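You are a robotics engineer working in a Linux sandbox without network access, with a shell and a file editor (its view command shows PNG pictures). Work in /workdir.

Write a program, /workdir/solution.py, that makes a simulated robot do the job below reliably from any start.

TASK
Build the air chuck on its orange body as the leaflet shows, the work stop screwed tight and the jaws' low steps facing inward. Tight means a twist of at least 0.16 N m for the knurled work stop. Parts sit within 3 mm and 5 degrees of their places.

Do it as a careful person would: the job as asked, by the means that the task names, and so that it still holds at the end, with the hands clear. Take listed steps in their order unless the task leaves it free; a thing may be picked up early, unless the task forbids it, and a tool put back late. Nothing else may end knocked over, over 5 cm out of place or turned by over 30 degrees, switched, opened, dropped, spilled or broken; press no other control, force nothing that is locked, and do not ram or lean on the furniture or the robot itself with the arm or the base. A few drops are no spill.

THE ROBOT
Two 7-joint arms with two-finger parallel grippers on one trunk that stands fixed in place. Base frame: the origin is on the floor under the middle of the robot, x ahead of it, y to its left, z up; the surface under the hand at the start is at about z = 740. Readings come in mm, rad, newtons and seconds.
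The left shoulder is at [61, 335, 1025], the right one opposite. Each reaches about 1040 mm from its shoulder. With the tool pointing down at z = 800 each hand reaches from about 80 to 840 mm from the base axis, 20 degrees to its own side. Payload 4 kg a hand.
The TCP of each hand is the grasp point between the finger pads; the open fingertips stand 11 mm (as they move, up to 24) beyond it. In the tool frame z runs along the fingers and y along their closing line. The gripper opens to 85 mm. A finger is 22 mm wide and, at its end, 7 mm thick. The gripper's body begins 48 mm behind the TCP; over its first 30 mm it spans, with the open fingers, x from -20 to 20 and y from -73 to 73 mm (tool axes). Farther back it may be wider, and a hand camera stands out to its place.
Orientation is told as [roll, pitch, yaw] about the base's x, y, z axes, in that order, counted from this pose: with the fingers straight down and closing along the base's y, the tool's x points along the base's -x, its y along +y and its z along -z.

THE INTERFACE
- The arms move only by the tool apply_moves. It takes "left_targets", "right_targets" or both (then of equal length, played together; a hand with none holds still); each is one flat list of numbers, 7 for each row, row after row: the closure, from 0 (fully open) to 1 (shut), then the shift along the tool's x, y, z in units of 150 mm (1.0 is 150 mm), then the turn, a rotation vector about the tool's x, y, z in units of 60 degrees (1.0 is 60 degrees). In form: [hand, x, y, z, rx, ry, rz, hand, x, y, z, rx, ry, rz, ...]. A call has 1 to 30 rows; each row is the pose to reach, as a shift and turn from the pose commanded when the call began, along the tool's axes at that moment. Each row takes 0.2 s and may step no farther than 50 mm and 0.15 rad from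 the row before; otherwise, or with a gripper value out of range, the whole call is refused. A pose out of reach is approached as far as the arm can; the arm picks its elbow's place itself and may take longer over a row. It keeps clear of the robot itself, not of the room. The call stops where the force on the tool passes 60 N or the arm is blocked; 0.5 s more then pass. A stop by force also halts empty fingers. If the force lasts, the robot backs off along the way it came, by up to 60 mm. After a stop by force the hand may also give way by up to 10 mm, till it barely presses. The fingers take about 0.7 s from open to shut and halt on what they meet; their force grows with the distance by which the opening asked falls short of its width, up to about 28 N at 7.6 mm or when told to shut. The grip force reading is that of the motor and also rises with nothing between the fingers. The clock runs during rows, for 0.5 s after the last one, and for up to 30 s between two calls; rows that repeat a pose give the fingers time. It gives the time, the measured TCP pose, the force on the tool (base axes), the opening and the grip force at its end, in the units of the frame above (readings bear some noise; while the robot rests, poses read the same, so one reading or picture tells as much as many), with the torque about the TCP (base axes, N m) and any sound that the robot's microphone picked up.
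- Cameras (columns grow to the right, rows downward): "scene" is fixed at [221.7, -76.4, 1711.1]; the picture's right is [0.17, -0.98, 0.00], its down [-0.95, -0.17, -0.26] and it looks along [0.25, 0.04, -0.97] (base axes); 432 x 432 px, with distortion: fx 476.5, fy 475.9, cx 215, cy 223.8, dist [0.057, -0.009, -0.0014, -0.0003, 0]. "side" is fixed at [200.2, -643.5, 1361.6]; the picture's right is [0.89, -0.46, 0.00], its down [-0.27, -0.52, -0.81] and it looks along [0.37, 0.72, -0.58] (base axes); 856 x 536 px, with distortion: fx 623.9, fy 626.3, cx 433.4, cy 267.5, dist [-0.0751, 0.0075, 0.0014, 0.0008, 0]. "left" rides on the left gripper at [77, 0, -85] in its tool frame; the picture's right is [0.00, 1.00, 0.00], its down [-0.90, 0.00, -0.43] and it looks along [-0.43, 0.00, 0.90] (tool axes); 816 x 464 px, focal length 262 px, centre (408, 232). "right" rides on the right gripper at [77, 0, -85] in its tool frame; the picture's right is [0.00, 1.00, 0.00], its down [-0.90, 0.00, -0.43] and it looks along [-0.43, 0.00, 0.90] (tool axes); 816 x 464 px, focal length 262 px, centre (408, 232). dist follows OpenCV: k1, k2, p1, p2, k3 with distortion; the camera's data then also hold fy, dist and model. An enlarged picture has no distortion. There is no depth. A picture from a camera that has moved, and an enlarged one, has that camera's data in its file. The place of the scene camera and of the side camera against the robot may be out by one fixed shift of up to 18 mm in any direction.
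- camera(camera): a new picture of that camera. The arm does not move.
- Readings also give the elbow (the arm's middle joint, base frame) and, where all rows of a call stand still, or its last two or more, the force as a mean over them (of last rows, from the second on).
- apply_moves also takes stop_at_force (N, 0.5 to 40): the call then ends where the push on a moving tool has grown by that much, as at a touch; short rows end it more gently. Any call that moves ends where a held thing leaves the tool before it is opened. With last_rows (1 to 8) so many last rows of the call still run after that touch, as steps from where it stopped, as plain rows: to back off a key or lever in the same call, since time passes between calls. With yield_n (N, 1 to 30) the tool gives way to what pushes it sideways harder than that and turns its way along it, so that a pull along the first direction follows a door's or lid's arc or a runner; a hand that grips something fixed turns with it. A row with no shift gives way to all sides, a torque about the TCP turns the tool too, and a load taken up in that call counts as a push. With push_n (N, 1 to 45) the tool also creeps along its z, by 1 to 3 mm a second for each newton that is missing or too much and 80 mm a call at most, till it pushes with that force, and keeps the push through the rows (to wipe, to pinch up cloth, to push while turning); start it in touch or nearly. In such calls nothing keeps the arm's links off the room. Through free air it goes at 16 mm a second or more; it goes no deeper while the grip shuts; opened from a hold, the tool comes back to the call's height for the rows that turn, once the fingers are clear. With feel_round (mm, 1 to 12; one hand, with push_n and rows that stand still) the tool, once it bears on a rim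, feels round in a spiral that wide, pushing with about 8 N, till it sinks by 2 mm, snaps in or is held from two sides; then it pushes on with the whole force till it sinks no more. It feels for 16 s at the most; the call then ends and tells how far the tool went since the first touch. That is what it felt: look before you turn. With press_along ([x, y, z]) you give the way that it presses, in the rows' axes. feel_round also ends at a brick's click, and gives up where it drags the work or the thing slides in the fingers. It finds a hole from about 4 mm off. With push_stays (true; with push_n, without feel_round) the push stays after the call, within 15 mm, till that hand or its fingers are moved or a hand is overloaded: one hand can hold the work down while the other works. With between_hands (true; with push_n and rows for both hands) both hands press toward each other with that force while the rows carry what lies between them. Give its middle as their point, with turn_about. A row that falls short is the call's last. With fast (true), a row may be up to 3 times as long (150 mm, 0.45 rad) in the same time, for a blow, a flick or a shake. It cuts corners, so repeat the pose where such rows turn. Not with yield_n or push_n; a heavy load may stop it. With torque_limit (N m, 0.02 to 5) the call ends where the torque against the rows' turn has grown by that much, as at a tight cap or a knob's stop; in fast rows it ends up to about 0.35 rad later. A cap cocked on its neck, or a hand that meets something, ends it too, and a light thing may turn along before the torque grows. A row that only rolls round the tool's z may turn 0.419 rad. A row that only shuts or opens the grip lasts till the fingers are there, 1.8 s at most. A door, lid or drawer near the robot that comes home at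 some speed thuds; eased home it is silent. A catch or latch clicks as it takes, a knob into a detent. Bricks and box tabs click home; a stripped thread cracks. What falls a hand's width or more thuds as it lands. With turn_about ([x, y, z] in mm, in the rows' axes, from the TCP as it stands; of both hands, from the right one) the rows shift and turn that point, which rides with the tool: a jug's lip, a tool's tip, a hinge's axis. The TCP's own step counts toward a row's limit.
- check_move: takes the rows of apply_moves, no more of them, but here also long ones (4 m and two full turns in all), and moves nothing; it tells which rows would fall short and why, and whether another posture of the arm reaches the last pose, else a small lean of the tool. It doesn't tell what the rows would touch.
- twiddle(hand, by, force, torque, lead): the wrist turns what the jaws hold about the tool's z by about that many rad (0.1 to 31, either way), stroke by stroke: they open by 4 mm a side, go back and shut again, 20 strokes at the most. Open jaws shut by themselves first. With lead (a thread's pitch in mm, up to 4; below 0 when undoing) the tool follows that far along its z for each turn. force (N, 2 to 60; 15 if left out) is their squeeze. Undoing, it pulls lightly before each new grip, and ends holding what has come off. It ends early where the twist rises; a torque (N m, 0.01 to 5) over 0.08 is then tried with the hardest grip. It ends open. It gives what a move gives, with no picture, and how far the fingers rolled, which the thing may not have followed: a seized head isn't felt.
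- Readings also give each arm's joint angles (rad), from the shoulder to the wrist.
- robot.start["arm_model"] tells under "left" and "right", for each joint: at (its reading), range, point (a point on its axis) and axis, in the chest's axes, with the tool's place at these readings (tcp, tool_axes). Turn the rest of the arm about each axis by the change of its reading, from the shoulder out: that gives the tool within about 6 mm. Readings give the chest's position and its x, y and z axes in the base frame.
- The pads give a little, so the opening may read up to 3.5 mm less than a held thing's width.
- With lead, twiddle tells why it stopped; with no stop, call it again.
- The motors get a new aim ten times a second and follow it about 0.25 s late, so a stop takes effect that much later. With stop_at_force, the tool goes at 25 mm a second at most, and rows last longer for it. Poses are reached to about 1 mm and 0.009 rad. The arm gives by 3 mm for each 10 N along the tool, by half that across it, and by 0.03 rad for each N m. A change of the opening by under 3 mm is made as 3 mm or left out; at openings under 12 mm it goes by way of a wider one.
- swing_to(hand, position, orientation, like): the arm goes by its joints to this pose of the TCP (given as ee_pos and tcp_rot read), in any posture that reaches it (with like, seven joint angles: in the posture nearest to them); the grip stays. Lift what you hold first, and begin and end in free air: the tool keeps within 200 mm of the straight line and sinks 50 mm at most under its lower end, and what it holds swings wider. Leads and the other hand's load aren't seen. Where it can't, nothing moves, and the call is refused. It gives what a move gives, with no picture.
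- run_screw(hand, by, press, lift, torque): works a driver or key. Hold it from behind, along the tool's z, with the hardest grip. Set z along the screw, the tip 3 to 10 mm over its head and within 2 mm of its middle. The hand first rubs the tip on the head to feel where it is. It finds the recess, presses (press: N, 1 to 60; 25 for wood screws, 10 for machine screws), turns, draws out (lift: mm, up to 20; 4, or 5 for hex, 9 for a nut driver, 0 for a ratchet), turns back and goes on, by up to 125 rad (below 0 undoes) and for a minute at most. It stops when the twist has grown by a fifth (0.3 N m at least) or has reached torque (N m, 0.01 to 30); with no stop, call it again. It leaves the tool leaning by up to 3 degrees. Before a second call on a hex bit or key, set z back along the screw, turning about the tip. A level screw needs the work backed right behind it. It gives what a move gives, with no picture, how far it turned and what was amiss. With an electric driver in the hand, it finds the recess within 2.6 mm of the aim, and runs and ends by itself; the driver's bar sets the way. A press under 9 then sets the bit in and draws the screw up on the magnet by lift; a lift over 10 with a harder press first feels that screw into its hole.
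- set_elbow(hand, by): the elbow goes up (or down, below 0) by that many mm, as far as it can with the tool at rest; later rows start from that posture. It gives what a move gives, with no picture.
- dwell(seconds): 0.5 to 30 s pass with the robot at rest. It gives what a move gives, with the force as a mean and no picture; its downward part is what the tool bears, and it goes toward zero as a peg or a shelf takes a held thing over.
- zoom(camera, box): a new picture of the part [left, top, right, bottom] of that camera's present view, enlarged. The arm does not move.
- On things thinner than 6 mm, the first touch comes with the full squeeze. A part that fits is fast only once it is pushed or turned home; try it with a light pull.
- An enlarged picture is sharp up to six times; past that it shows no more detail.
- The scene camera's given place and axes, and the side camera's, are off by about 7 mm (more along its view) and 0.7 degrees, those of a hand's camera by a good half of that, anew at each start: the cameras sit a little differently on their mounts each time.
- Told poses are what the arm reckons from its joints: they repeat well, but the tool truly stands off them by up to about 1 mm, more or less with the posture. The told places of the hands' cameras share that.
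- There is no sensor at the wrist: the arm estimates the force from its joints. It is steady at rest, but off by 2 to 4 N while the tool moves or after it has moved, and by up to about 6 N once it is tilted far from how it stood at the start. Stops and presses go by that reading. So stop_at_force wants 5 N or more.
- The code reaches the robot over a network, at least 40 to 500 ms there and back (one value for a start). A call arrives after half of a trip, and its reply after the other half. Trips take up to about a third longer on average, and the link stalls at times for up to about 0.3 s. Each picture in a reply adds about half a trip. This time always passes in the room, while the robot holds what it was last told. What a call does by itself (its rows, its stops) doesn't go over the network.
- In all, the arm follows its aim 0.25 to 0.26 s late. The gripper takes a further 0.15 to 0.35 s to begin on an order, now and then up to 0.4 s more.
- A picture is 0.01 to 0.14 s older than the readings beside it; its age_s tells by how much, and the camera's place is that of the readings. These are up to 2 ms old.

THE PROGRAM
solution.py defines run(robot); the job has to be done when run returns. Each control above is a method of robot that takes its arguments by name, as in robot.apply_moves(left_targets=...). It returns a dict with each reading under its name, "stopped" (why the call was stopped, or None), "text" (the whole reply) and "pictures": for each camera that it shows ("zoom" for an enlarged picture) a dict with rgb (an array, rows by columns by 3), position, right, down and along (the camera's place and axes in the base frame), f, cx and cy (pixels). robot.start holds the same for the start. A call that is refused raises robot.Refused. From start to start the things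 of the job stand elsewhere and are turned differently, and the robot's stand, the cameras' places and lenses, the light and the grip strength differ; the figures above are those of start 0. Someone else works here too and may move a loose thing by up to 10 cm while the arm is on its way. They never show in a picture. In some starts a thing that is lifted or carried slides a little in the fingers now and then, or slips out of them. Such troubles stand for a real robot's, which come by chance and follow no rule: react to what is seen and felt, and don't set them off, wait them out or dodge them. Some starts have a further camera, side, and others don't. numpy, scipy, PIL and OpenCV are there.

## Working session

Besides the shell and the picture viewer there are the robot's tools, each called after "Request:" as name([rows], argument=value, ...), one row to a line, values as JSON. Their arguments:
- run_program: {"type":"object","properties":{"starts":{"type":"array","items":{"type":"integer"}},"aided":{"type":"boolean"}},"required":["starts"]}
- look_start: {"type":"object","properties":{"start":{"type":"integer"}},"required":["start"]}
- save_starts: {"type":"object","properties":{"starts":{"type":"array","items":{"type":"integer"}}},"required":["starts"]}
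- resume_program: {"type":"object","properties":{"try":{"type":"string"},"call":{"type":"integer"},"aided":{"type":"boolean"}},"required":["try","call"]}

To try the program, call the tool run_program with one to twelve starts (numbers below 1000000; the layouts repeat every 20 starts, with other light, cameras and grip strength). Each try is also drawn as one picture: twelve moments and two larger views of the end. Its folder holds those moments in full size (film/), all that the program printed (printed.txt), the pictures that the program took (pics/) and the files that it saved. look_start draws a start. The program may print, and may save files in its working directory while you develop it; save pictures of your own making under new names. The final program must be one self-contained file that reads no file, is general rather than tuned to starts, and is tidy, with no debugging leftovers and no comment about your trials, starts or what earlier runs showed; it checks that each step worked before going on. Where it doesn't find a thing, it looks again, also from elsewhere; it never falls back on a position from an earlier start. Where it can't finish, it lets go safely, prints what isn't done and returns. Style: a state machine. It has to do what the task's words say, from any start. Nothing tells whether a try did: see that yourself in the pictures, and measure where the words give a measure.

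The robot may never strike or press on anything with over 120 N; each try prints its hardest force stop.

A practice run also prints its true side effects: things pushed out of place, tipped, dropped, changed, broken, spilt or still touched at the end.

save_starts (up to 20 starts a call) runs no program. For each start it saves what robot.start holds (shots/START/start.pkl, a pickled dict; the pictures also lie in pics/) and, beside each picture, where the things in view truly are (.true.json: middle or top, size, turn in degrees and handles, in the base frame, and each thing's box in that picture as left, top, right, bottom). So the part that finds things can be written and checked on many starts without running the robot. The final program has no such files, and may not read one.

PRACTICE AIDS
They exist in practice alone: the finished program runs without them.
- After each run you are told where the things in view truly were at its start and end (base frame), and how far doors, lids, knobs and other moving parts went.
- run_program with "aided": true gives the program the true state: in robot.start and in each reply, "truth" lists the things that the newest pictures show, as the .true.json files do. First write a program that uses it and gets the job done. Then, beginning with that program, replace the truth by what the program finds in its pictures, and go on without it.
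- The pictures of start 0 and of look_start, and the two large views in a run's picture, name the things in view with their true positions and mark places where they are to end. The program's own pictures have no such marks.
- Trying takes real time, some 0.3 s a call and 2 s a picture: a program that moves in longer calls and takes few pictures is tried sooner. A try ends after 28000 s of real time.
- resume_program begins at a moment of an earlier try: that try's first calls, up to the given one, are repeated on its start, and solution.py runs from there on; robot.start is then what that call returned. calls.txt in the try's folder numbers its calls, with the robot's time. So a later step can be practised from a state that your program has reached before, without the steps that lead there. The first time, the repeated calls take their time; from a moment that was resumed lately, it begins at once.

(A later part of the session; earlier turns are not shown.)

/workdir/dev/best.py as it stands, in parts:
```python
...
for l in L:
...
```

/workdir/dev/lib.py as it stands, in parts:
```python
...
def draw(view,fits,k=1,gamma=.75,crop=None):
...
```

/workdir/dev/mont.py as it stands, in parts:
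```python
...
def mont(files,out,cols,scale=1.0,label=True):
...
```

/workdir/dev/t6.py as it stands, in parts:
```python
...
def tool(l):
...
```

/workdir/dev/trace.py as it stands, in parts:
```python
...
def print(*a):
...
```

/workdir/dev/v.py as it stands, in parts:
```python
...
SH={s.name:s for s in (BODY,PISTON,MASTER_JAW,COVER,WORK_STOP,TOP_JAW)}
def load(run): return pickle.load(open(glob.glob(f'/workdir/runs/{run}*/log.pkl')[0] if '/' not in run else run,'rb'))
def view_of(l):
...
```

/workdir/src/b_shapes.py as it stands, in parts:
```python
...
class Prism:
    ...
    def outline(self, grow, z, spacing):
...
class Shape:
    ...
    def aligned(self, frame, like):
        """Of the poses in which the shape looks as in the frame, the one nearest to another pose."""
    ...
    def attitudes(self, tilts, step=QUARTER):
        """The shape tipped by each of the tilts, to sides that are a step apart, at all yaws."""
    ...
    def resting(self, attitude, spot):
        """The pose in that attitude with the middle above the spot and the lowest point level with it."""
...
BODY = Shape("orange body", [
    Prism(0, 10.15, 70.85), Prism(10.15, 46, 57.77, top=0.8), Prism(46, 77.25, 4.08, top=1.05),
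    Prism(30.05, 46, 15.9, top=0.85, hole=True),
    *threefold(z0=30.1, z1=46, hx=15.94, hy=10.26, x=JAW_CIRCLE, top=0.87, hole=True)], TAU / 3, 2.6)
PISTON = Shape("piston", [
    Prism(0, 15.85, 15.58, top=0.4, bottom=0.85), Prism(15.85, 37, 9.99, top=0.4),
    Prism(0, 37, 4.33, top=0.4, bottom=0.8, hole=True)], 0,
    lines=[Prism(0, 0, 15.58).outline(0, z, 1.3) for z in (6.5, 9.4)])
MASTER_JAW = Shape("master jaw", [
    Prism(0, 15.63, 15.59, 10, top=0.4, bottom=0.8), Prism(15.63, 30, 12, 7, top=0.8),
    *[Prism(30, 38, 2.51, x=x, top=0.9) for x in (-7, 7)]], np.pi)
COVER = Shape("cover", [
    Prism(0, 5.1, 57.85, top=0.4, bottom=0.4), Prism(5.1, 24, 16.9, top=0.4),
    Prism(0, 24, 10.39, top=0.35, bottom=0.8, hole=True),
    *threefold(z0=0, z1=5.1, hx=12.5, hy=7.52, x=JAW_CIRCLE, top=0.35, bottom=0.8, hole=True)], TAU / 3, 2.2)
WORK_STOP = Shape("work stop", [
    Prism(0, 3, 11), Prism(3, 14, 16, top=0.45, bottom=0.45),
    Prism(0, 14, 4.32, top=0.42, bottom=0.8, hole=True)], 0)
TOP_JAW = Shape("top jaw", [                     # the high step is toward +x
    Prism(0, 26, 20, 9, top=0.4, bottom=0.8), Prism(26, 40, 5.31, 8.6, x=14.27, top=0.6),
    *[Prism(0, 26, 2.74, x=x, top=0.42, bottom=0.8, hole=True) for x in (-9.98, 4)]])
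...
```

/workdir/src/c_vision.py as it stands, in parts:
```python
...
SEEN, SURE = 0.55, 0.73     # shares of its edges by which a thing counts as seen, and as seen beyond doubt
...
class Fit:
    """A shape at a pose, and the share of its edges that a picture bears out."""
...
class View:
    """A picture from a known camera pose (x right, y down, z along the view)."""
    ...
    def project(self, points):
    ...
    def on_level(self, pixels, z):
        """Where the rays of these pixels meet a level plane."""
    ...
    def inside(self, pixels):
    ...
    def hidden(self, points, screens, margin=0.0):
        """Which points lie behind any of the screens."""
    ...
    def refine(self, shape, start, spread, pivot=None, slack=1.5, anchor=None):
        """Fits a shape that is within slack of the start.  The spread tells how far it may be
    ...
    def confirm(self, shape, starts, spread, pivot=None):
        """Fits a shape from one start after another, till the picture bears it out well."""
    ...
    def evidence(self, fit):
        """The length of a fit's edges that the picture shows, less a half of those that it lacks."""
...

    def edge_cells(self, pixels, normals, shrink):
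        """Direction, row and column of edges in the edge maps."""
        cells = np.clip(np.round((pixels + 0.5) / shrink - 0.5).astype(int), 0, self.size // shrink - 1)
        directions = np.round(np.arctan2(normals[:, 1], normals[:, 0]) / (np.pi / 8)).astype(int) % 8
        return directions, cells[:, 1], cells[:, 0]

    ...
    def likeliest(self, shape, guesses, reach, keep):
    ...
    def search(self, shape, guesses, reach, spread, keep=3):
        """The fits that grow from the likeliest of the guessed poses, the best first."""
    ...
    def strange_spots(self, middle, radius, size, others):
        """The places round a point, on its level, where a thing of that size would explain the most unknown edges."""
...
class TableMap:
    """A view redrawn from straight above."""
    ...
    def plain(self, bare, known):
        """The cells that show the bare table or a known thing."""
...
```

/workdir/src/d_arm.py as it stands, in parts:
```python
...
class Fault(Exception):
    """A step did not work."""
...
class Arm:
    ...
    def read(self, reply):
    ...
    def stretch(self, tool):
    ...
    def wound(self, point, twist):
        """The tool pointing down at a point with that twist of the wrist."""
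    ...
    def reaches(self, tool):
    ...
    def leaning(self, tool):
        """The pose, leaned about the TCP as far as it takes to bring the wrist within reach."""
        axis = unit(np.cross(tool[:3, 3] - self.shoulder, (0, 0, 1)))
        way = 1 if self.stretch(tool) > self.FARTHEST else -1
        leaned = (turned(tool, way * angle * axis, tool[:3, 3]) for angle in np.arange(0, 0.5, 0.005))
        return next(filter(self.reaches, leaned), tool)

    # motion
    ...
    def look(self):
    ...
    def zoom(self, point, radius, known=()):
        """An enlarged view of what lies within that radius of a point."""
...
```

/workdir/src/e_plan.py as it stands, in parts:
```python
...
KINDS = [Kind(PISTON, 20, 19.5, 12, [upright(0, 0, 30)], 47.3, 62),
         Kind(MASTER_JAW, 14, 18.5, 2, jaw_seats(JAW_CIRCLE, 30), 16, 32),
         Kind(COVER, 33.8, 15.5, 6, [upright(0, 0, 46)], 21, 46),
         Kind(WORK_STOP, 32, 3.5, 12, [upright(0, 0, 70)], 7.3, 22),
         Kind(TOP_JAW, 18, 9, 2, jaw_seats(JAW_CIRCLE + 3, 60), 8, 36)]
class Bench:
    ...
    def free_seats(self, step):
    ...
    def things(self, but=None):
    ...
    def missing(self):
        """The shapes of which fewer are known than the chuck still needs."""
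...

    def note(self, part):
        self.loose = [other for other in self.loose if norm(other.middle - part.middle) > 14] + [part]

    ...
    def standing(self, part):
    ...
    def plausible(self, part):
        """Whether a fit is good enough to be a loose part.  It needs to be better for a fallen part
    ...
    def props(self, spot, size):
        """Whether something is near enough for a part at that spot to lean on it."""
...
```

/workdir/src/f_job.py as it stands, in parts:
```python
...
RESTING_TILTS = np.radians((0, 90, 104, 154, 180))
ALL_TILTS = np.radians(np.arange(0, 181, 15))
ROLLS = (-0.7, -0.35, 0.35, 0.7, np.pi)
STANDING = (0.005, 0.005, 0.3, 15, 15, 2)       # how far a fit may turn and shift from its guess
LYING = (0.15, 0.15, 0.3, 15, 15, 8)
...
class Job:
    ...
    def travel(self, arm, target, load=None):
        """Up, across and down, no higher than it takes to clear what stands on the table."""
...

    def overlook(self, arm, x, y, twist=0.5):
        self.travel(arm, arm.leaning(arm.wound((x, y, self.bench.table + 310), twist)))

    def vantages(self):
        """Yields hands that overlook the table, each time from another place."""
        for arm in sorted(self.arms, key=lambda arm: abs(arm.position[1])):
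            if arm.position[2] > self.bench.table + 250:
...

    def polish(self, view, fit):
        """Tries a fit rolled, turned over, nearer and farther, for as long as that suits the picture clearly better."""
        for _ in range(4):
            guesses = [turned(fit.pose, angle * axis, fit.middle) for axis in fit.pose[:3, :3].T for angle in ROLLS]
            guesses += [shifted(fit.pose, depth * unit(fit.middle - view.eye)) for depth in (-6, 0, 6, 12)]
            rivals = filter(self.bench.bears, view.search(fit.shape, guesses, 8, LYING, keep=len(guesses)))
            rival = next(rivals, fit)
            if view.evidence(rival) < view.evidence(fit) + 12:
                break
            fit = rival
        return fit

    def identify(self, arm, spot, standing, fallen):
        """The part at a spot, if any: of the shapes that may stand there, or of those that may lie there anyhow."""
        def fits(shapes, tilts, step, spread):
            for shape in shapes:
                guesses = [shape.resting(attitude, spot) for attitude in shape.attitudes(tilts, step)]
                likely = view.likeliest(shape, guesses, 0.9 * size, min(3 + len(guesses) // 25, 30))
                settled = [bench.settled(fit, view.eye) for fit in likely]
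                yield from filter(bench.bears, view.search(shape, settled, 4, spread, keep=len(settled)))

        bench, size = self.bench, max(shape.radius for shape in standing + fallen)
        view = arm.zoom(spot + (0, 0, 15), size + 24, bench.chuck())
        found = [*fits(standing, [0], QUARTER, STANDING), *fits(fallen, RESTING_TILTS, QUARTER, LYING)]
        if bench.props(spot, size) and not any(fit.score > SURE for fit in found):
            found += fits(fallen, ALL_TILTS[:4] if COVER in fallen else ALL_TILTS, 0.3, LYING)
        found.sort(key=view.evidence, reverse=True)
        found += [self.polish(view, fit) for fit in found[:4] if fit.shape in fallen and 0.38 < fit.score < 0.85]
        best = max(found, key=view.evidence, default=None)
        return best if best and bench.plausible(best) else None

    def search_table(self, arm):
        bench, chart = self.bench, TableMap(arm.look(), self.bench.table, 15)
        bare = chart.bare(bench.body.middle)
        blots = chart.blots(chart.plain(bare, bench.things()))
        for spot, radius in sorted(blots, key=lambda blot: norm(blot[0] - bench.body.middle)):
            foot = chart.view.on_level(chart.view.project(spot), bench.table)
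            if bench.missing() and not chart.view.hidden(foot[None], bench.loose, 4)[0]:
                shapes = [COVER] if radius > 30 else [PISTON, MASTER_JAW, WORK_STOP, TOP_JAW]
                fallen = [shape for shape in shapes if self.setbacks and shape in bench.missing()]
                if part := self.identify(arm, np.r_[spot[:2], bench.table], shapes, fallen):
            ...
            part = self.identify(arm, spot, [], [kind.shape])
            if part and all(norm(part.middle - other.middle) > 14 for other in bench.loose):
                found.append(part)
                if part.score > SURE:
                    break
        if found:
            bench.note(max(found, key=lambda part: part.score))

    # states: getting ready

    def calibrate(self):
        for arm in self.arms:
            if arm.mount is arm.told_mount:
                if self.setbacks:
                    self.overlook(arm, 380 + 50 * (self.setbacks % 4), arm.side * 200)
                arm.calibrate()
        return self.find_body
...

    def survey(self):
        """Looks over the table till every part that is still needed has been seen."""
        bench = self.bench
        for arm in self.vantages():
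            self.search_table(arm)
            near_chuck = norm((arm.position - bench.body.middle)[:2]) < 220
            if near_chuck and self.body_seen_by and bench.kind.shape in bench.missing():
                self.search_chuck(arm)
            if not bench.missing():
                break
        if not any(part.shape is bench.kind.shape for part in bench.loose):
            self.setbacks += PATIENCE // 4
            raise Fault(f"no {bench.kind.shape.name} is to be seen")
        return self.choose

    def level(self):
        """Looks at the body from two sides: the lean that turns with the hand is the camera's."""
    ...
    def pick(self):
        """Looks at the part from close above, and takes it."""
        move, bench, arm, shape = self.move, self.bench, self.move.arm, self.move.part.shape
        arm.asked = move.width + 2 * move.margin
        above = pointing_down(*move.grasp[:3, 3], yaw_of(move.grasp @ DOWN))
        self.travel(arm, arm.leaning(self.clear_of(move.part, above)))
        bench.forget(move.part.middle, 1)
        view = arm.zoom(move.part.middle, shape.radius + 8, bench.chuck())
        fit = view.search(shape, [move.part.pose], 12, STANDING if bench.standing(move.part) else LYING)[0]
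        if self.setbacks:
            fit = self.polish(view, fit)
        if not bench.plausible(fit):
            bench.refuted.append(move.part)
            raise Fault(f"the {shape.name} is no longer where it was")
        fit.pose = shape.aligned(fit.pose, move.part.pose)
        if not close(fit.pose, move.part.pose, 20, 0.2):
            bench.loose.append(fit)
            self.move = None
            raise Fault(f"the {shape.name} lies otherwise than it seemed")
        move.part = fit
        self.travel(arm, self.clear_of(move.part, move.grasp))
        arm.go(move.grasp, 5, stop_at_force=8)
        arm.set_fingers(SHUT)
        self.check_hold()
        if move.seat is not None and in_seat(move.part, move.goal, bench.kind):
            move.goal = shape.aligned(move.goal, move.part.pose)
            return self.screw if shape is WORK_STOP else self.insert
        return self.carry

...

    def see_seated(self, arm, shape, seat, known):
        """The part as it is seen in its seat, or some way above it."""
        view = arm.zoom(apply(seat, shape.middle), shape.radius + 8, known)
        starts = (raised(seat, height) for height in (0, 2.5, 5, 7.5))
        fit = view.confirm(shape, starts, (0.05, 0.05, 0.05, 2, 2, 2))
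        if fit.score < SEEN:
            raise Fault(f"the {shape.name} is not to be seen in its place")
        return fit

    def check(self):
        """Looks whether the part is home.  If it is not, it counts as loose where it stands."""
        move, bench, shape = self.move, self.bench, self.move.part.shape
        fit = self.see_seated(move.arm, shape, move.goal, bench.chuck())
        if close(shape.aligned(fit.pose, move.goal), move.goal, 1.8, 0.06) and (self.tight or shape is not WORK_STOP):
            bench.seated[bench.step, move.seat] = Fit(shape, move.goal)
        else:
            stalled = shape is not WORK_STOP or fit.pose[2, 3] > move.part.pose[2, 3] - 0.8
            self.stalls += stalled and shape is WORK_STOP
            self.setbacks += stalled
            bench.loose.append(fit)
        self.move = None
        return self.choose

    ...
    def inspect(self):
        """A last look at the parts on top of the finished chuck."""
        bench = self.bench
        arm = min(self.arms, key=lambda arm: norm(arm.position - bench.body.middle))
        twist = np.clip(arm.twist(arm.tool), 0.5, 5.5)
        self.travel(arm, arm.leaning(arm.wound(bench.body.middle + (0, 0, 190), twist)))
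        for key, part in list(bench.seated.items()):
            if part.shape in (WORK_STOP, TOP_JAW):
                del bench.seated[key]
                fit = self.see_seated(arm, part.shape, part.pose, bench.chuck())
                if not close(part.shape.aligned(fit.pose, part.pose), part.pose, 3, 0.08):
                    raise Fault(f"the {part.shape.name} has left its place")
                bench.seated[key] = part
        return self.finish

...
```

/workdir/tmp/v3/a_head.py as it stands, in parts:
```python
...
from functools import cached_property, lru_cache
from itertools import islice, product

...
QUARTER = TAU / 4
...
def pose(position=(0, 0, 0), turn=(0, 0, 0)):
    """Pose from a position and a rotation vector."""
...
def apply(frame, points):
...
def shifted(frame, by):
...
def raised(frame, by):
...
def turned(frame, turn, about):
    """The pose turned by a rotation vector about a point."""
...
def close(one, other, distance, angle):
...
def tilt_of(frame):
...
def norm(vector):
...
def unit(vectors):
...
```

```bash
cd /workdir && cat > dev/t21.py <<'E'
"""direct seat fits in logged survey views"""
from v import *
import collections
out=collections.defaultdict(list)
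for run in sys.argv[1:]:
  for d in sorted(glob.glob(f'runs/{run}*/log.pkl')):
    L=load(d); cnt=collections.Counter()
    for i,l in enumerate(L):
        if l['state']!='survey' or l['pic']['f']<500: continue
        body=[p for n,p in l['screens'] if n==BODY.name]
        if not body or not any(m['state']=='pick' for m in L[:i]): continue
        body=body[0]
        if norm((l['tool']-body)[:2,3])>220: continue
        chuck=[Fit(SH[n],p) for n,p in l['screens'] if n in SH and norm((p-body)[:2,3])<45 and tilt_of(p)<.01]
        todo=[(k,[body@s for s in k.seats if not any(c.shape is k.shape and norm((c.pose-body@s)[:3,3])<3 for c in chuck)]) for k in KINDS]
        k,seats=next(((k,s) for k,s in todo if s),(None,None))
        if not k: continue
        v=view_of(l); v=View(dict(l['pic'],rgb=v.rgb),l['camera'],v.hand,chuck)
        for s in seats:
            if not v.inside(v.project(apply(s,k.shape.points))).all(): continue
            key=k.shape.name,tuple(s[:2,3].round(-1)),tuple(l['tool'][:2,3].round(-1)),l['pic']['f']>900
            cnt[key]+=1
            if cnt[key]>1: continue
            f=v.confirm(k.shape,(raised(s,h) for h in (0,2.5,5,7.5)),(.05,.05,.05,2,2,2))
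            out[k.shape.name,d.split('/')[1],tuple(s[:2,3].round(-1).astype(int).tolist())].append('%d:%.2f%s'%(i,f.score,'z' if l['pic']['f']>900 else ''))
for k in sorted(out): print(*k,' '.join(out[k][:12]))
E
python3 dev/t21.py 018 017 > tmp/a0.txt & python3 dev/t21.py 014 012 011_start1 > tmp/a1.txt; wait; cat tmp/a0.txt; echo; cat tmp/a1.txt; python3 dev/best.py 018_start19 290 460 0.55 | grep -E "cover|!!"
```

```text
cover 018_start18 (540, -70) 69:0.85 73:0.79z 87:0.96 103:0.95 105:0.88z 125:0.94 127:0.92z 131:0.90 151:0.94 212:0.93
cover 018_start19 (630, 30) 235:0.83 250:0.89 254:0.87z 256:0.82 257:0.88z 279:0.93 281:0.87z 467:0.96 469:0.90z
cover 018_start7 (540, 30) 95:0.95 98:0.92z 116:0.94 123:0.91 137:0.89 139:0.84z 155:0.95 159:0.90z 161:0.93 163:0.91z 176:0.92
master jaw 018_start18 (520, -100) 40:0.64 41:0.46z
master jaw 018_start18 (520, -40) 40:0.55 41:0.40z
master jaw 018_start18 (570, -70) 40:0.83 43:0.92z
master jaw 018_start19 (620, 0) 120:0.84 121:0.90z 139:0.91 140:0.85z
master jaw 018_start19 (620, 60) 120:0.61 121:0.35z 139:0.46 142:0.39z
master jaw 018_start19 (670, 30) 120:0.48 122:0.35z 139:0.43
master jaw 018_start7 (520, 0) 51:0.60 52:0.45z 65:0.56 66:0.42z
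master jaw 018_start7 (520, 60) 51:0.51 52:0.31z 65:0.59 66:0.42z
master jaw 018_start7 (570, 30) 51:0.74 65:0.91 71:0.82z 79:0.89z
piston 018_start18 (540, -70) 27:0.97 29:0.85z
piston 018_start19 (630, 30) 28:0.93 30:0.75z 60:0.91 62:0.90z
piston 018_start7 (540, 30) 23:0.94 24:0.79z 39:0.95 40:0.79z
work stop 017_start18 (540, -70) 57:0.74 60:0.83z
work stop 017_start19 (630, 30) 52:0.83 67:0.83 72:0.83 76:0.86 81:0.83 113:0.87 138:0.83 141:0.75z

cover 011_start1 (530, 30) 199:0.49 221:0.41 229:0.39
master jaw 011_start1 (520, 0) 106:0.62 107:0.36z 126:0.61 127:0.42z 136:0.61 137:0.37z
master jaw 011_start1 (520, 60) 106:0.32 107:0.28z 126:0.26 127:0.25z 136:0.22 137:0.25z
master jaw 012_start5 (570, -150) 48:0.55 56:0.51 58:0.34z 65:0.64
master jaw 012_start5 (620, -120) 48:0.30 49:0.20z 56:0.36 57:0.31z 65:0.41 66:0.29z
master jaw 014_start14 (520, 50) 40:0.44 41:0.30z 60:0.53 61:0.34z 68:0.48 69:0.46z 82:0.57 83:0.42z 116:0.55 139:0.56 140:0.33z 151:0.61
master jaw 014_start14 (520, 110) 40:0.60 41:0.38z 60:0.57 61:0.37z 65:0.40z 68:0.62
master jaw 014_start14 (570, 80) 40:0.59 43:0.42z 60:0.59 68:0.57 70:0.43z 82:0.58 84:0.37z 99:0.35z 116:0.58 139:0.52 140:0.39z 151:0.57
master jaw 014_start15 (520, -50) 42:0.36z 50:0.61
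master jaw 014_start15 (570, -20) 50:0.52 51:0.41z
master jaw 014_start16 (570, 80) 68:0.54 69:0.33z
master jaw 014_start2 (570, -50) 44:0.48 45:0.35z 58:0.52 60:0.39z 63:0.56 65:0.35z
master jaw 014_start2 (570, 10) 44:0.61 46:0.41z 58:0.60 61:0.38z 63:0.52 64:0.30z 136:0.54 137:0.37z 141:0.57 142:0.37z 155:0.50 157:0.40z
master jaw 014_start2 (620, -20) 44:0.53 58:0.54 59:0.28z 63:0.45 66:0.29z
piston 011_start1 (530, 30) 27:0.69 29:0.47z 47:0.45 50:0.33z 52:0.64 55:0.40z 67:0.60 68:0.51z 88:0.59
piston 014_start14 (540, 80) 27:0.63
piston 014_start15 (530, -20) 27:0.71 28:0.49z
top jaw 014_start14 (510, 40) 235:0.37
top jaw 014_start14 (510, 120) 235:0.23 254:0.51 255:0.27z
top jaw 014_start14 (580, 80) 235:0.26
top jaw 014_start15 (510, -60) 101:0.28
top jaw 014_start15 (510, 20) 101:0.39
top jaw 014_start16 (510, 40) 152:0.33
top jaw 014_start16 (580, 80) 122:0.33 125:0.34z
work stop 014_start15 (530, -20) 77:0.90
== pick ('right', 'cover', None, 'cost 4.9 margin 6.0 w 34 slants 28 8') cpu 1897
!! Setback in pick: the cover is no longer where it was
  #344 cover 0.78 ev650 [789.66  25.44 790.61] yaw 69.1 tilt 43.9
== pick ('right', 'cover', None, 'cost 5.6 margin 6.0 w 34 slants 31 15') cpu 2286
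!! Setback in pick: the cover is no longer where it was
!! Setback in recover: row 6 steps farther than a row can; nothing moved
  #397 cover 0.79 ev609 [792.46  22.34 787.81] yaw 85.9 tilt 43.8
== pick ('right', 'cover', None, 'cost 5.6 margin 6.0 w 34 slants 31 15') cpu 2656
!! Setback in pick: the cover is no longer where it was
!! Setback in recover: row 6 steps farther than a row can; nothing moved
  #449 cover 0.75 ev721 [773.74  39.99 798.26] yaw 45.3 tilt 44.4
== pick ('right', 'cover', None, 'cost 5.6 margin 6.0 w 34 slants 31 15') cpu 3052
!! Setback in pick: the cover is no longer where it was
!! Setback in recover: row 7 steps farther than a row can; nothing moved
  #454 cover 0.74 ev161 [563.53 -74.28 796.14] yaw -161.9 tilt 98.7
== pick ('right', 'cover', None, 'cost 4.0 margin 6.0 w 34 slants 46 53') cpu 3107
!! Setback in pick: the cover is no longer where it was
```

```bash
cd /workdir && cat > dev/t22.py <<'E'
from v import *
l=load('014_start15')[77]; v=view_of(l)
body=[p for n,p in l['screens'] if n==BODY.name][0]
ims=[]
f=v.confirm(WORK_STOP,(raised(body@KINDS[3].seats[0],h) for h in (0,2.5,5,7.5)),(.05,.05,.05,2,2,2)); print(f.score,f.middle,v.evidence(f))
ims.append(draw(v,[f]))
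l=load('014_start15')[78]; v=view_of(l)
f=v.confirm(WORK_STOP,(raised(body@KINDS[3].seats[0],h) for h in (0,2.5,5,7.5)),(.05,.05,.05,2,2,2)); print(f.score,f.middle,v.evidence(f))
ims.append(draw(v,[f]))
L=load('018_start19')
for i in (344,454):
    l=L[i]; v=view_of(l); f=max([Fit(SH[n],p,s) for n,p,s,_ in l['fits']],key=v.evidence); ims.append(draw(v,[f]))
mont(ims,'/workdir/tmp/m.png',2,1.0)
E
python3 dev/t22.py
```

```text
0.9026548862457275 [533.62 -20.24 816.69] 250.90000836849214
0.8594001531600952 [532.71 -20.47 822.55] 169.26199927926064
```

View /workdir/tmp/m.png

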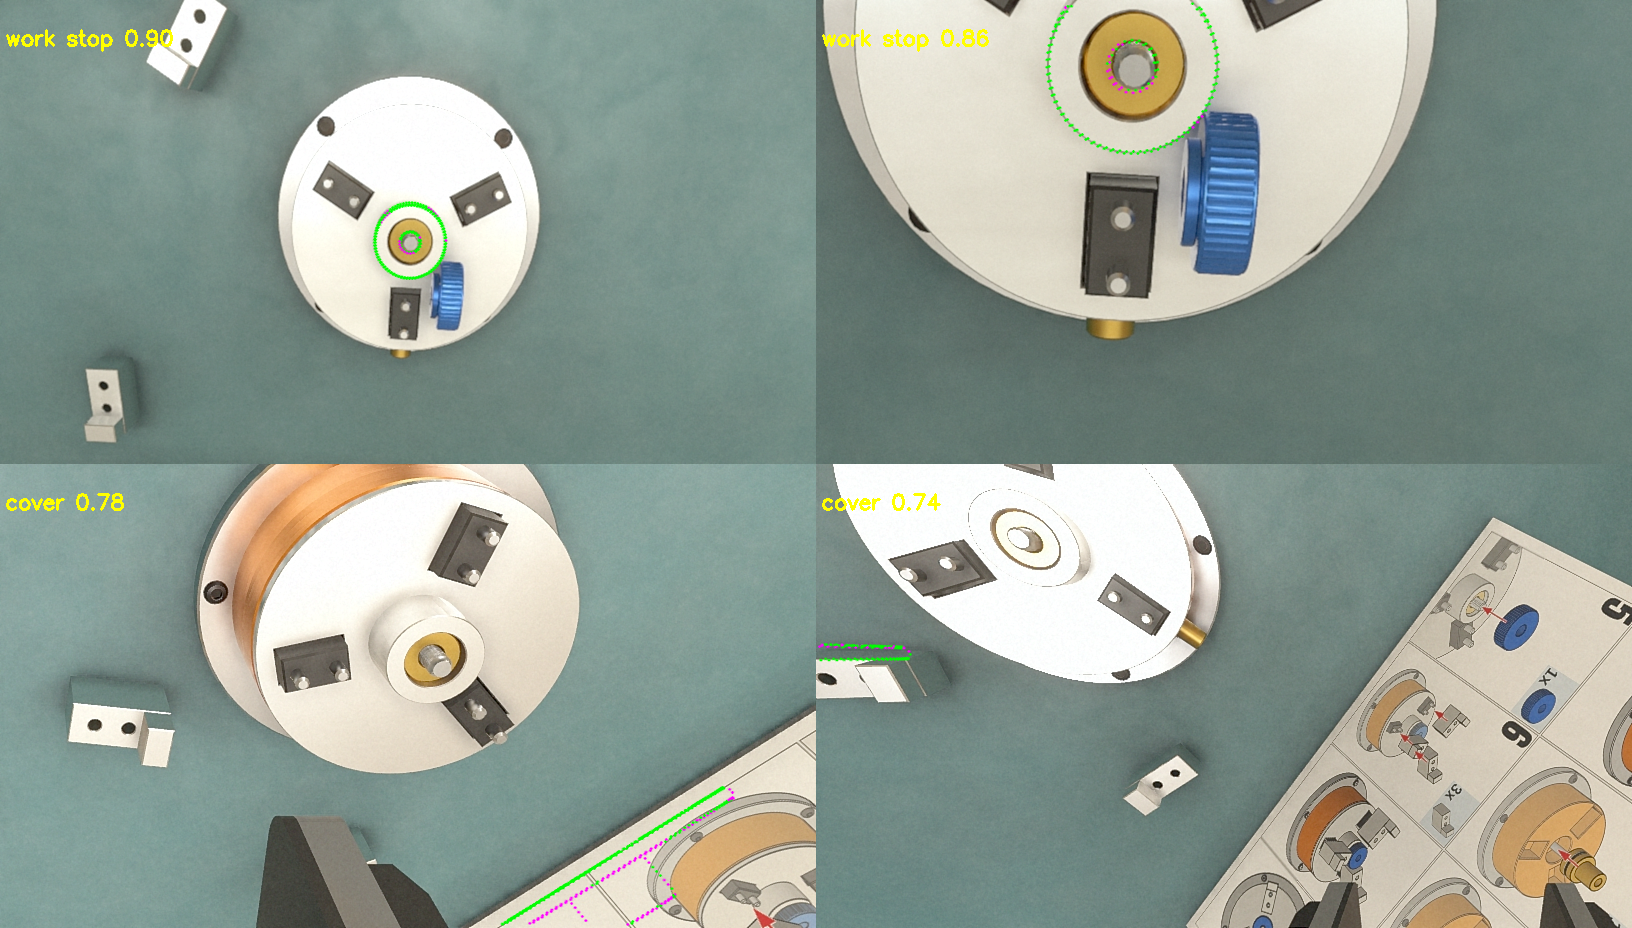

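```bash
cd /workdir && python3 - <<'E'
def sub(f,a,b):
    s=open(f).read(); assert s.count(a)==1,(f,a,s.count(a)); open(f,'w').write(s.replace(a,b))
A,B,C,D,E,F=('src/'+n+'.py' for n in ('a_head','b_shapes','c_vision','d_arm','e_plan','f_job'))
sub(A,'from itertools import islice, product','from itertools import chain, islice, product')
sub(C,'''    def edge_cells(self, pixels, normals, shrink):''','''    def blueness(self, fit):
        """How far blue outweighs red within a fit's outline."""
        mask = np.zeros(self.size[::-1], np.uint8)
        cv2.fillConvexPoly(mask, cv2.convexHull(self.project(fit.points).astype(np.int32)), 1)
        red, _, blue = self.rgb[mask > 0].T + 1.0
        return np.median((blue - red) / (blue + red)) if len(red) else 0.0

    def credible(self, fit):
        """Rules out chance fits: a cover seen edge-on suits any straight edge, and the cover's hub
        has the outline of the work stop, though not its blue."""
        if fit.shape is COVER:
            return abs(fit.pose[:3, 2] @ unit(self.eye - fit.middle)) > 0.35
        return fit.shape is not WORK_STOP or self.blueness(fit) > 0.15

    def edge_cells(self, pixels, normals, shrink):''')
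sub(D,'''        """The pose, leaned about the TCP as far as it takes to bring the wrist within reach."""
        axis = unit(np.cross(tool[:3, 3] - self.shoulder, (0, 0, 1)))
        way = 1 if self.stretch(tool) > self.FARTHEST else -1
        leaned = (turned(tool, way * angle * axis, tool[:3, 3]) for angle in np.arange(0, 0.5, 0.005))
        return next(filter(self.reaches, leaned), tool)
''','''        """The pose, leaned about the TCP as far as it takes to bring the wrist within reach, up to a limit."""
        axis = unit(np.cross(tool[:3, 3] - self.shoulder, (0, 0, 1)))
        way = 1 if self.stretch(tool) > self.FARTHEST else -1
        for angle in np.arange(0, 0.5, 0.005):
            leaned = turned(tool, way * angle * axis, tool[:3, 3])
            if self.reaches(leaned):
                break
        return leaned
''')
sub(F,'''    def overlook(self, arm, x, y, twist=0.5):
        self.travel(arm, arm.leaning(arm.wound((x, y, self.bench.table + 310), twist)))
''','''    def overlook(self, arm, x, y, twist=0.5):
        """Takes a hand high above a spot, or as near to that as it reaches."""
        away = (x, y) - arm.shoulder[:2]
        x, y = arm.shoulder[:2] + unit(away) * min(norm(away), 690)
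        self.travel(arm, arm.leaning(arm.wound((x, y, self.bench.table + 310), twist)))
''')
s=open(F).read()
i,j=s.index('    def polish(self, view, fit):'),s.index('    # states: getting ready')
s=s[:i]+'''    def polish(self, view, fit):
        """Tries a fit rolled, turned over, nearer and farther, for as long as that suits the picture clearly better."""
        for _ in range(4):
            guesses = [turned(fit.pose, angle * axis, fit.middle) for axis in fit.pose[:3, :3].T for angle in ROLLS]
            guesses += [shifted(fit.pose, depth * unit(fit.middle - view.eye)) for depth in (-6, 0, 6, 12)]
            rivals = view.search(fit.shape, guesses, 8, LYING, keep=len(guesses))
            rival = next(filter(view.credible, filter(self.bench.bears, rivals)), fit)
            if view.evidence(rival) < view.evidence(fit) + 12:
                break
            fit = rival
        return fit

    def identify(self, arm, spot, standing, fallen):
        """Yields the part at a spot, if it is one of the shapes that may stand there, or may lie there anyhow."""
        def fits(shapes, tilts, step, spread):
            for shape in shapes:
                guesses = [shape.resting(attitude, spot) for attitude in shape.attitudes(tilts, step)]
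                likely = view.likeliest(shape, guesses, 0.9 * size, min(3 + len(guesses) // 25, 30))
                settled = [bench.settled(fit, view.eye) for fit in likely]
                yield from filter(view.credible, filter(bench.bears, view.search(shape, settled, 4, spread, len(likely))))

        bench, size = self.bench, max(shape.radius for shape in standing + fallen)
        view = arm.zoom(spot + (0, 0, 15), size + 24, bench.chuck())
        found = [*fits(standing, [0], QUARTER, STANDING), *fits(fallen, RESTING_TILTS, QUARTER, LYING)]
        if bench.props(spot, size) and not any(fit.score > SURE for fit in found):
            found += fits(fallen, ALL_TILTS[:4] if COVER in fallen else ALL_TILTS, 0.3, LYING)
        found.sort(key=view.evidence, reverse=True)
        found += [self.polish(view, fit) for fit in found[:4] if fit.shape in fallen and 0.38 < fit.score < 0.85]
        if found and bench.plausible(best := max(found, key=view.evidence)):
            yield best

    def see_in_seat(self, arm, shape, seat):
        """Yields the part that is seen in a seat, or some way above it."""
        view = arm.zoom(apply(seat, shape.middle), shape.radius + 8, self.bench.chuck())
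        starts = (raised(seat, height) for height in (0, 2.5, 5, 7.5))
        fit = view.confirm(shape, starts, (0.05, 0.05, 0.05, 2, 2, 2))
        if fit.score > SEEN and view.credible(fit):
            yield fit

    def search_table(self, arm):
        """Yields the parts that show as blots on the bare table, for as long as any is missing."""
        bench, chart = self.bench, TableMap(arm.look(), self.bench.table, 15)
        bare = chart.bare(bench.body.middle)
        blots = chart.blots(chart.plain(bare, bench.things()))
        for spot, radius in sorted(blots, key=lambda blot: norm(blot[0] - bench.body.middle)):
            foot = chart.view.on_level(chart.view.project(spot), bench.table)
            if bench.missing() and not chart.view.hidden(foot[None], bench.loose, 4)[0]:
                shapes = [COVER] if radius > 30 else [PISTON, MASTER_JAW, WORK_STOP, TOP_JAW]
                fallen = [shape for shape in shapes if self.setbacks and shape in bench.missing()]
                yield from self.identify(arm, np.r_[spot[:2], bench.table], shapes, fallen)
        bench.plain |= chart.plain(bare, bench.things())

    def search_chuck(self, arm):
        """Yields a missing part that has come to lie in a free seat, on the chuck or against it."""
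        bench, kind = self.bench, self.bench.kind
        top, rise = bench.body.pose[:3, 3] + (0, 0, 48), np.array([0, 0, 15])
        if arm not in self.body_seen_by or kind.shape not in bench.missing() or norm((arm.position - top)[:2]) > 220:
            return
        for seat in bench.free_seats(bench.step):
            yield from filter(bench.plausible, self.see_in_seat(arm, kind.shape, self.body_seen_by[arm] @ kind.seats[seat]))
        for spot in arm.zoom(top, 115, bench.things()).strange_spots(top + rise, 100, kind.shape.radius, bench.loose):
            if kind.shape in bench.missing():
                yield from self.identify(arm, spot - rise, [], [kind.shape])

'''+s[j:]
i,j=s.index('    def survey(self):'),s.index('        if not any(part.shape is bench.kind.shape')
s=s[:i]+'''    def survey(self):
        """Looks about till every part that is still needed has been seen.  A doubtful sight of a
        fallen part has to wait till other places have been tried."""
        bench, doubtful = self.bench, []
        for count, arm in enumerate(self.vantages()):
            for part in chain(self.search_table(arm), self.search_chuck(arm)):
                if part.score > SURE or bench.standing(part):
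                    bench.note(part)
                else:
                    doubtful.append(part)
            for part in sorted(doubtful, key=lambda part: -part.score):
                if count >= 3 and part.shape in bench.missing() and not bench.taken(part):
                    bench.note(part)
            if not bench.missing():
                break
'''+s[j:]
i,j=s.index('    def see_seated(self, arm'),s.index('    def check(self):')
s=s[:i]+s[j:]
open(F,'w').write(s)
sub(E,'''    def note(self, part):
''','''    def taken(self, part):
        """Whether a loose part is already known in its place."""
        return any(norm(other.middle - part.middle) <= 14 for other in self.loose)

    def note(self, part):
''')
sub(F,'''        fit = self.see_seated(move.arm, shape, move.goal, bench.chuck())
''','''        fit = next(self.see_in_seat(move.arm, shape, move.goal), None)
        if not fit:
            raise Fault(f"the {shape.name} is not to be seen in its place")
''')
sub(F,'''                fit = self.see_seated(arm, part.shape, part.pose, bench.chuck())
                if not close(part.shape.aligned(fit.pose, part.pose), part.pose, 3, 0.08):
''','''                fit = next(self.see_in_seat(arm, part.shape, part.pose), None)
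                if not fit or not close(part.shape.aligned(fit.pose, part.pose), part.pose, 3, 0.08):
''')
sub(F,'''        fit = view.search(shape, [move.part.pose], 12, STANDING if bench.standing(move.part) else LYING)[0]
        if self.setbacks:
            fit = self.polish(view, fit)
        if not bench.plausible(fit):
''','''        spread = STANDING if bench.standing(move.part) else LYING
        fit = max(*view.search(shape, [move.part.pose], 12, spread), view.refine(shape, move.part.pose, spread, slack=2.5),
                  key=view.evidence)
        if self.setbacks:
            fit = self.polish(view, fit)
        if not (bench.plausible(fit) and view.credible(fit)):
''')
E
python3 dev/build.py; awk 'length>120{print FILENAME":"FNR": "length": "$0}' src/*.py
cat > dev/t23.py <<'E'
"""blueness of logged work stop fits; edge-on measure of covers"""
from v import *
import collections
out=collections.defaultdict(list)
for d in sorted(glob.glob('runs/01[1-8]*/log.pkl')):
    L=load(d); b=collections.defaultdict(list)
    for i,l in enumerate(L):
        fs=[Fit(SH[n],p,s) for n,p,s,_ in l['fits'] if n in('work stop','cover') and s>.6]
        if not fs or l['state'] in('aim','set_down'): continue
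        v=view_of(l); f=max(fs,key=lambda f:f.score)
        if f.shape is COVER: b['cover'].append('%.2f'%abs(f.pose[:3,2]@unit(v.eye-f.middle)))
        else: b[l['state']].append('%.2f'%v.blueness(f)+('' if f.score>.72 else '?'))
    print(d.split('/')[1],*['%s: %s |'%(k,' '.join(sorted(x)[:4])) for k,x in b.items()])
E
python3 dev/t23.py
```

```text
['aim', 'calibrate', 'carry', 'check', 'choose', 'find_body', 'finish', 'give_up', 'insert', 'inspect', 'level', 'pick', 'recover', 'release', 'screw', 'set_down', 'survey', 'unscrew']
1685 lines
src/f_job.py:113: 122:                 yield from filter(view.credible, filter(bench.bears, view.search(shape, settled, 4, spread, len(likely))))
src/f_job.py:153: 124:             yield from filter(bench.plausible, self.see_in_seat(arm, kind.shape, self.body_seen_by[arm] @ kind.seats[seat]))
src/f_job.py:264: 123:         fit = max(*view.search(shape, [move.part.pose], 12, spread), view.refine(shape, move.part.pose, spread, slack=2.5),
011_start1 cover: 0.74 0.87 0.90 0.92 | survey: 0.50 0.51 | pick: 0.50 |
011_start2 survey: 0.37 0.53 0.54 | cover: 0.66 0.87 0.89 0.89 | pick: 0.50 0.52 0.52 0.52 |
012_start2 survey: 0.42 0.54 | cover: 0.66 |
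012_start4 survey: 0.50? | cover: 0.98 |
012_start5 survey: 0.14 0.46 0.47 | cover: 0.86 0.87 0.89 0.89 | pick: 0.41 0.43 0.45 0.46 | check: 0.46 0.46 0.46 | inspect: 0.49 |
013_start10 cover: 0.84 0.86 0.89 | survey: -0.48? 0.05 0.12 | pick: 0.49 0.49 0.51 | check: 0.47 0.48 0.50 | inspect: 0.48 |
013_start11 survey: 0.34 0.50 | cover: 0.86 0.88 0.98 | pick: 0.40 0.50 0.52 | check: 0.48 0.51 0.52 | inspect: 0.51 |
013_start12 cover: 0.87 0.89 0.98 | survey: 0.53 | pick: 0.49 0.52 0.52 | check: 0.50 0.50 0.52 | inspect: 0.53 |
013_start4 survey: 0.50? | cover: 0.87 0.90 0.98 | pick: 0.49 0.53 0.55 | check: 0.52 0.52 0.53 | inspect: 0.49 |
013_start5 survey: 0.47 | cover: 0.86 0.87 0.89 | pick: 0.44 0.46 0.47 | check: 0.46 0.46 0.46 | inspect: 0.42 |
013_start6 survey: 0.50 | cover: 0.88 0.89 0.89 0.92 | pick: 0.38 0.51 0.52 | check: 0.50 0.52 0.52 | inspect: 0.41 |
013_start8 cover: 0.78 0.87 0.89 | survey: 0.53 | pick: 0.51 0.51 0.53 | check: 0.50? 0.51 0.53 | inspect: 0.48 |
013_start9 cover: 0.88 0.90 0.91 | survey: 0.41? | pick: 0.47 0.49 0.50 | check: 0.47 0.47 0.48 | inspect: 0.48 |
014_start13 cover: 0.87 0.87 0.87 0.89 | survey: 0.46 0.48 | pick: 0.43 0.48 0.48 0.49 | check: 0.46 0.47 0.49 | inspect: 0.34 |
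014_start14 survey: 0.50 0.51 0.52 | cover: 0.87 0.89 0.90 0.90 | pick: 0.50 0.50 0.52 0.52 | check: 0.50 0.50 0.51 | inspect: 0.52 |
014_start15 cover: 0.88 0.90 0.90 0.92 | survey: 0.03? 0.50 0.51 0.51 | pick: 0.48 0.50 0.50 0.50 | check: 0.50 0.50 0.51 | inspect: 0.50 |
014_start16 survey: 0.22 0.52 | cover: 0.85 0.88 0.90 0.91 | pick: 0.40 0.45 0.51 0.53 | check: 0.48 0.49 | inspect: 0.37 0.51? |
014_start2 survey: 0.36 0.38 0.54 | cover: 0.66 |
014_start4 survey: 0.50? 0.51 0.53 | cover: 0.86 0.87 0.89 0.98 | pick: 0.48 0.51 0.52 0.53 | check: 0.52 0.52 0.53 | inspect: 0.52 0.53 |
015_start17 survey: 0.16 | cover: 0.87 0.88 0.89 | pick: 0.48 0.52 0.54 | check: 0.50 0.52 0.53 | inspect: 0.34 |
015_start18 cover: 0.86 0.88 0.89 | survey: 0.27 | pick: 0.53 0.54 0.54 | check: 0.53 0.54 0.54 | inspect: 0.53 |
016_start17
017_start18 cover: 0.86 0.88 0.89 | survey: 0.10? 0.27 0.54 | pick: 0.53 0.54 0.55 0.57 | check: 0.53 0.54 0.55 |
017_start19 cover: 0.78 0.88 0.90 | survey: -0.04? -0.06? -0.07? -0.07? | pick: 0.50 0.52 0.52 0.54 | check: 0.50 0.51 0.51 |
018_start18 cover: 0.02 0.03 0.88 0.89 | survey: 0.27 |
018_start19 cover: 0.01 0.02 0.02 0.02 | survey: 0.23? |
018_start7 cover: 0.75 0.89 | survey: 0.54 |
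```

```bash
cd /workdir && cat > dev/t24.py <<'E'
from v import *
ims=[]; rows=[]
def q(v,f):
    mask=np.zeros(v.size[::-1],np.uint8); cv2.fillConvexPoly(mask,cv2.convexHull(v.project(f.points).astype(np.int32)),1)
    r,_,b=v.rgb[mask>0].T+1.; return np.percentile((b-r)/(b+r),[50,75,90])
for d in sorted(glob.glob('runs/01[1-8]*/log.pkl')):
    L=load(d)
    for i,l in enumerate(L):
        fs=[Fit(SH[n],p,s) for n,p,s,_ in l['fits'] if n=='work stop' and s>.6]
        if not fs or l['state'] in('aim','set_down'): continue
        v=view_of(l); f=max(fs,key=lambda f:f.score); p=q(v,f)
        if p[0]<.3 and f.score>.66:
            print(d.split('/')[1],i,'%.2f'%f.score,p.round(2))
            c=v.project(f.middle).astype(int); ims.append(cv2.getRectSubPix(draw(v,[]),(300,300),tuple(map(float,c))))
l=load('014_start15')[77]; v=view_of(l); body=[p for n,p in l['screens'] if n==BODY.name][0]
print('false',q(v,Fit(WORK_STOP,body@KINDS[3].seats[0])))
mont(ims,'/workdir/tmp/m.png',5,1.0)
E
python3 dev/t24.py
```

```text
012_start5 36 0.89 [0.14 0.17 0.25]
013_start10 10 0.83 [0.05 0.07 0.27]
013_start10 21 0.92 [0.12 0.16 0.23]
014_start16 83 0.87 [0.22 0.29 0.47]
015_start17 8 0.74 [0.16 0.2  0.37]
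015_start18 13 0.80 [0.27 0.31 0.35]
017_start18 13 0.80 [0.27 0.31 0.35]
017_start19 10 0.70 [0.24 0.27 0.57]
018_start18 13 0.80 [0.27 0.31 0.35]
018_start19 10 0.68 [0.23 0.27 0.56]
false [-0.06 -0.05 -0.04]
```

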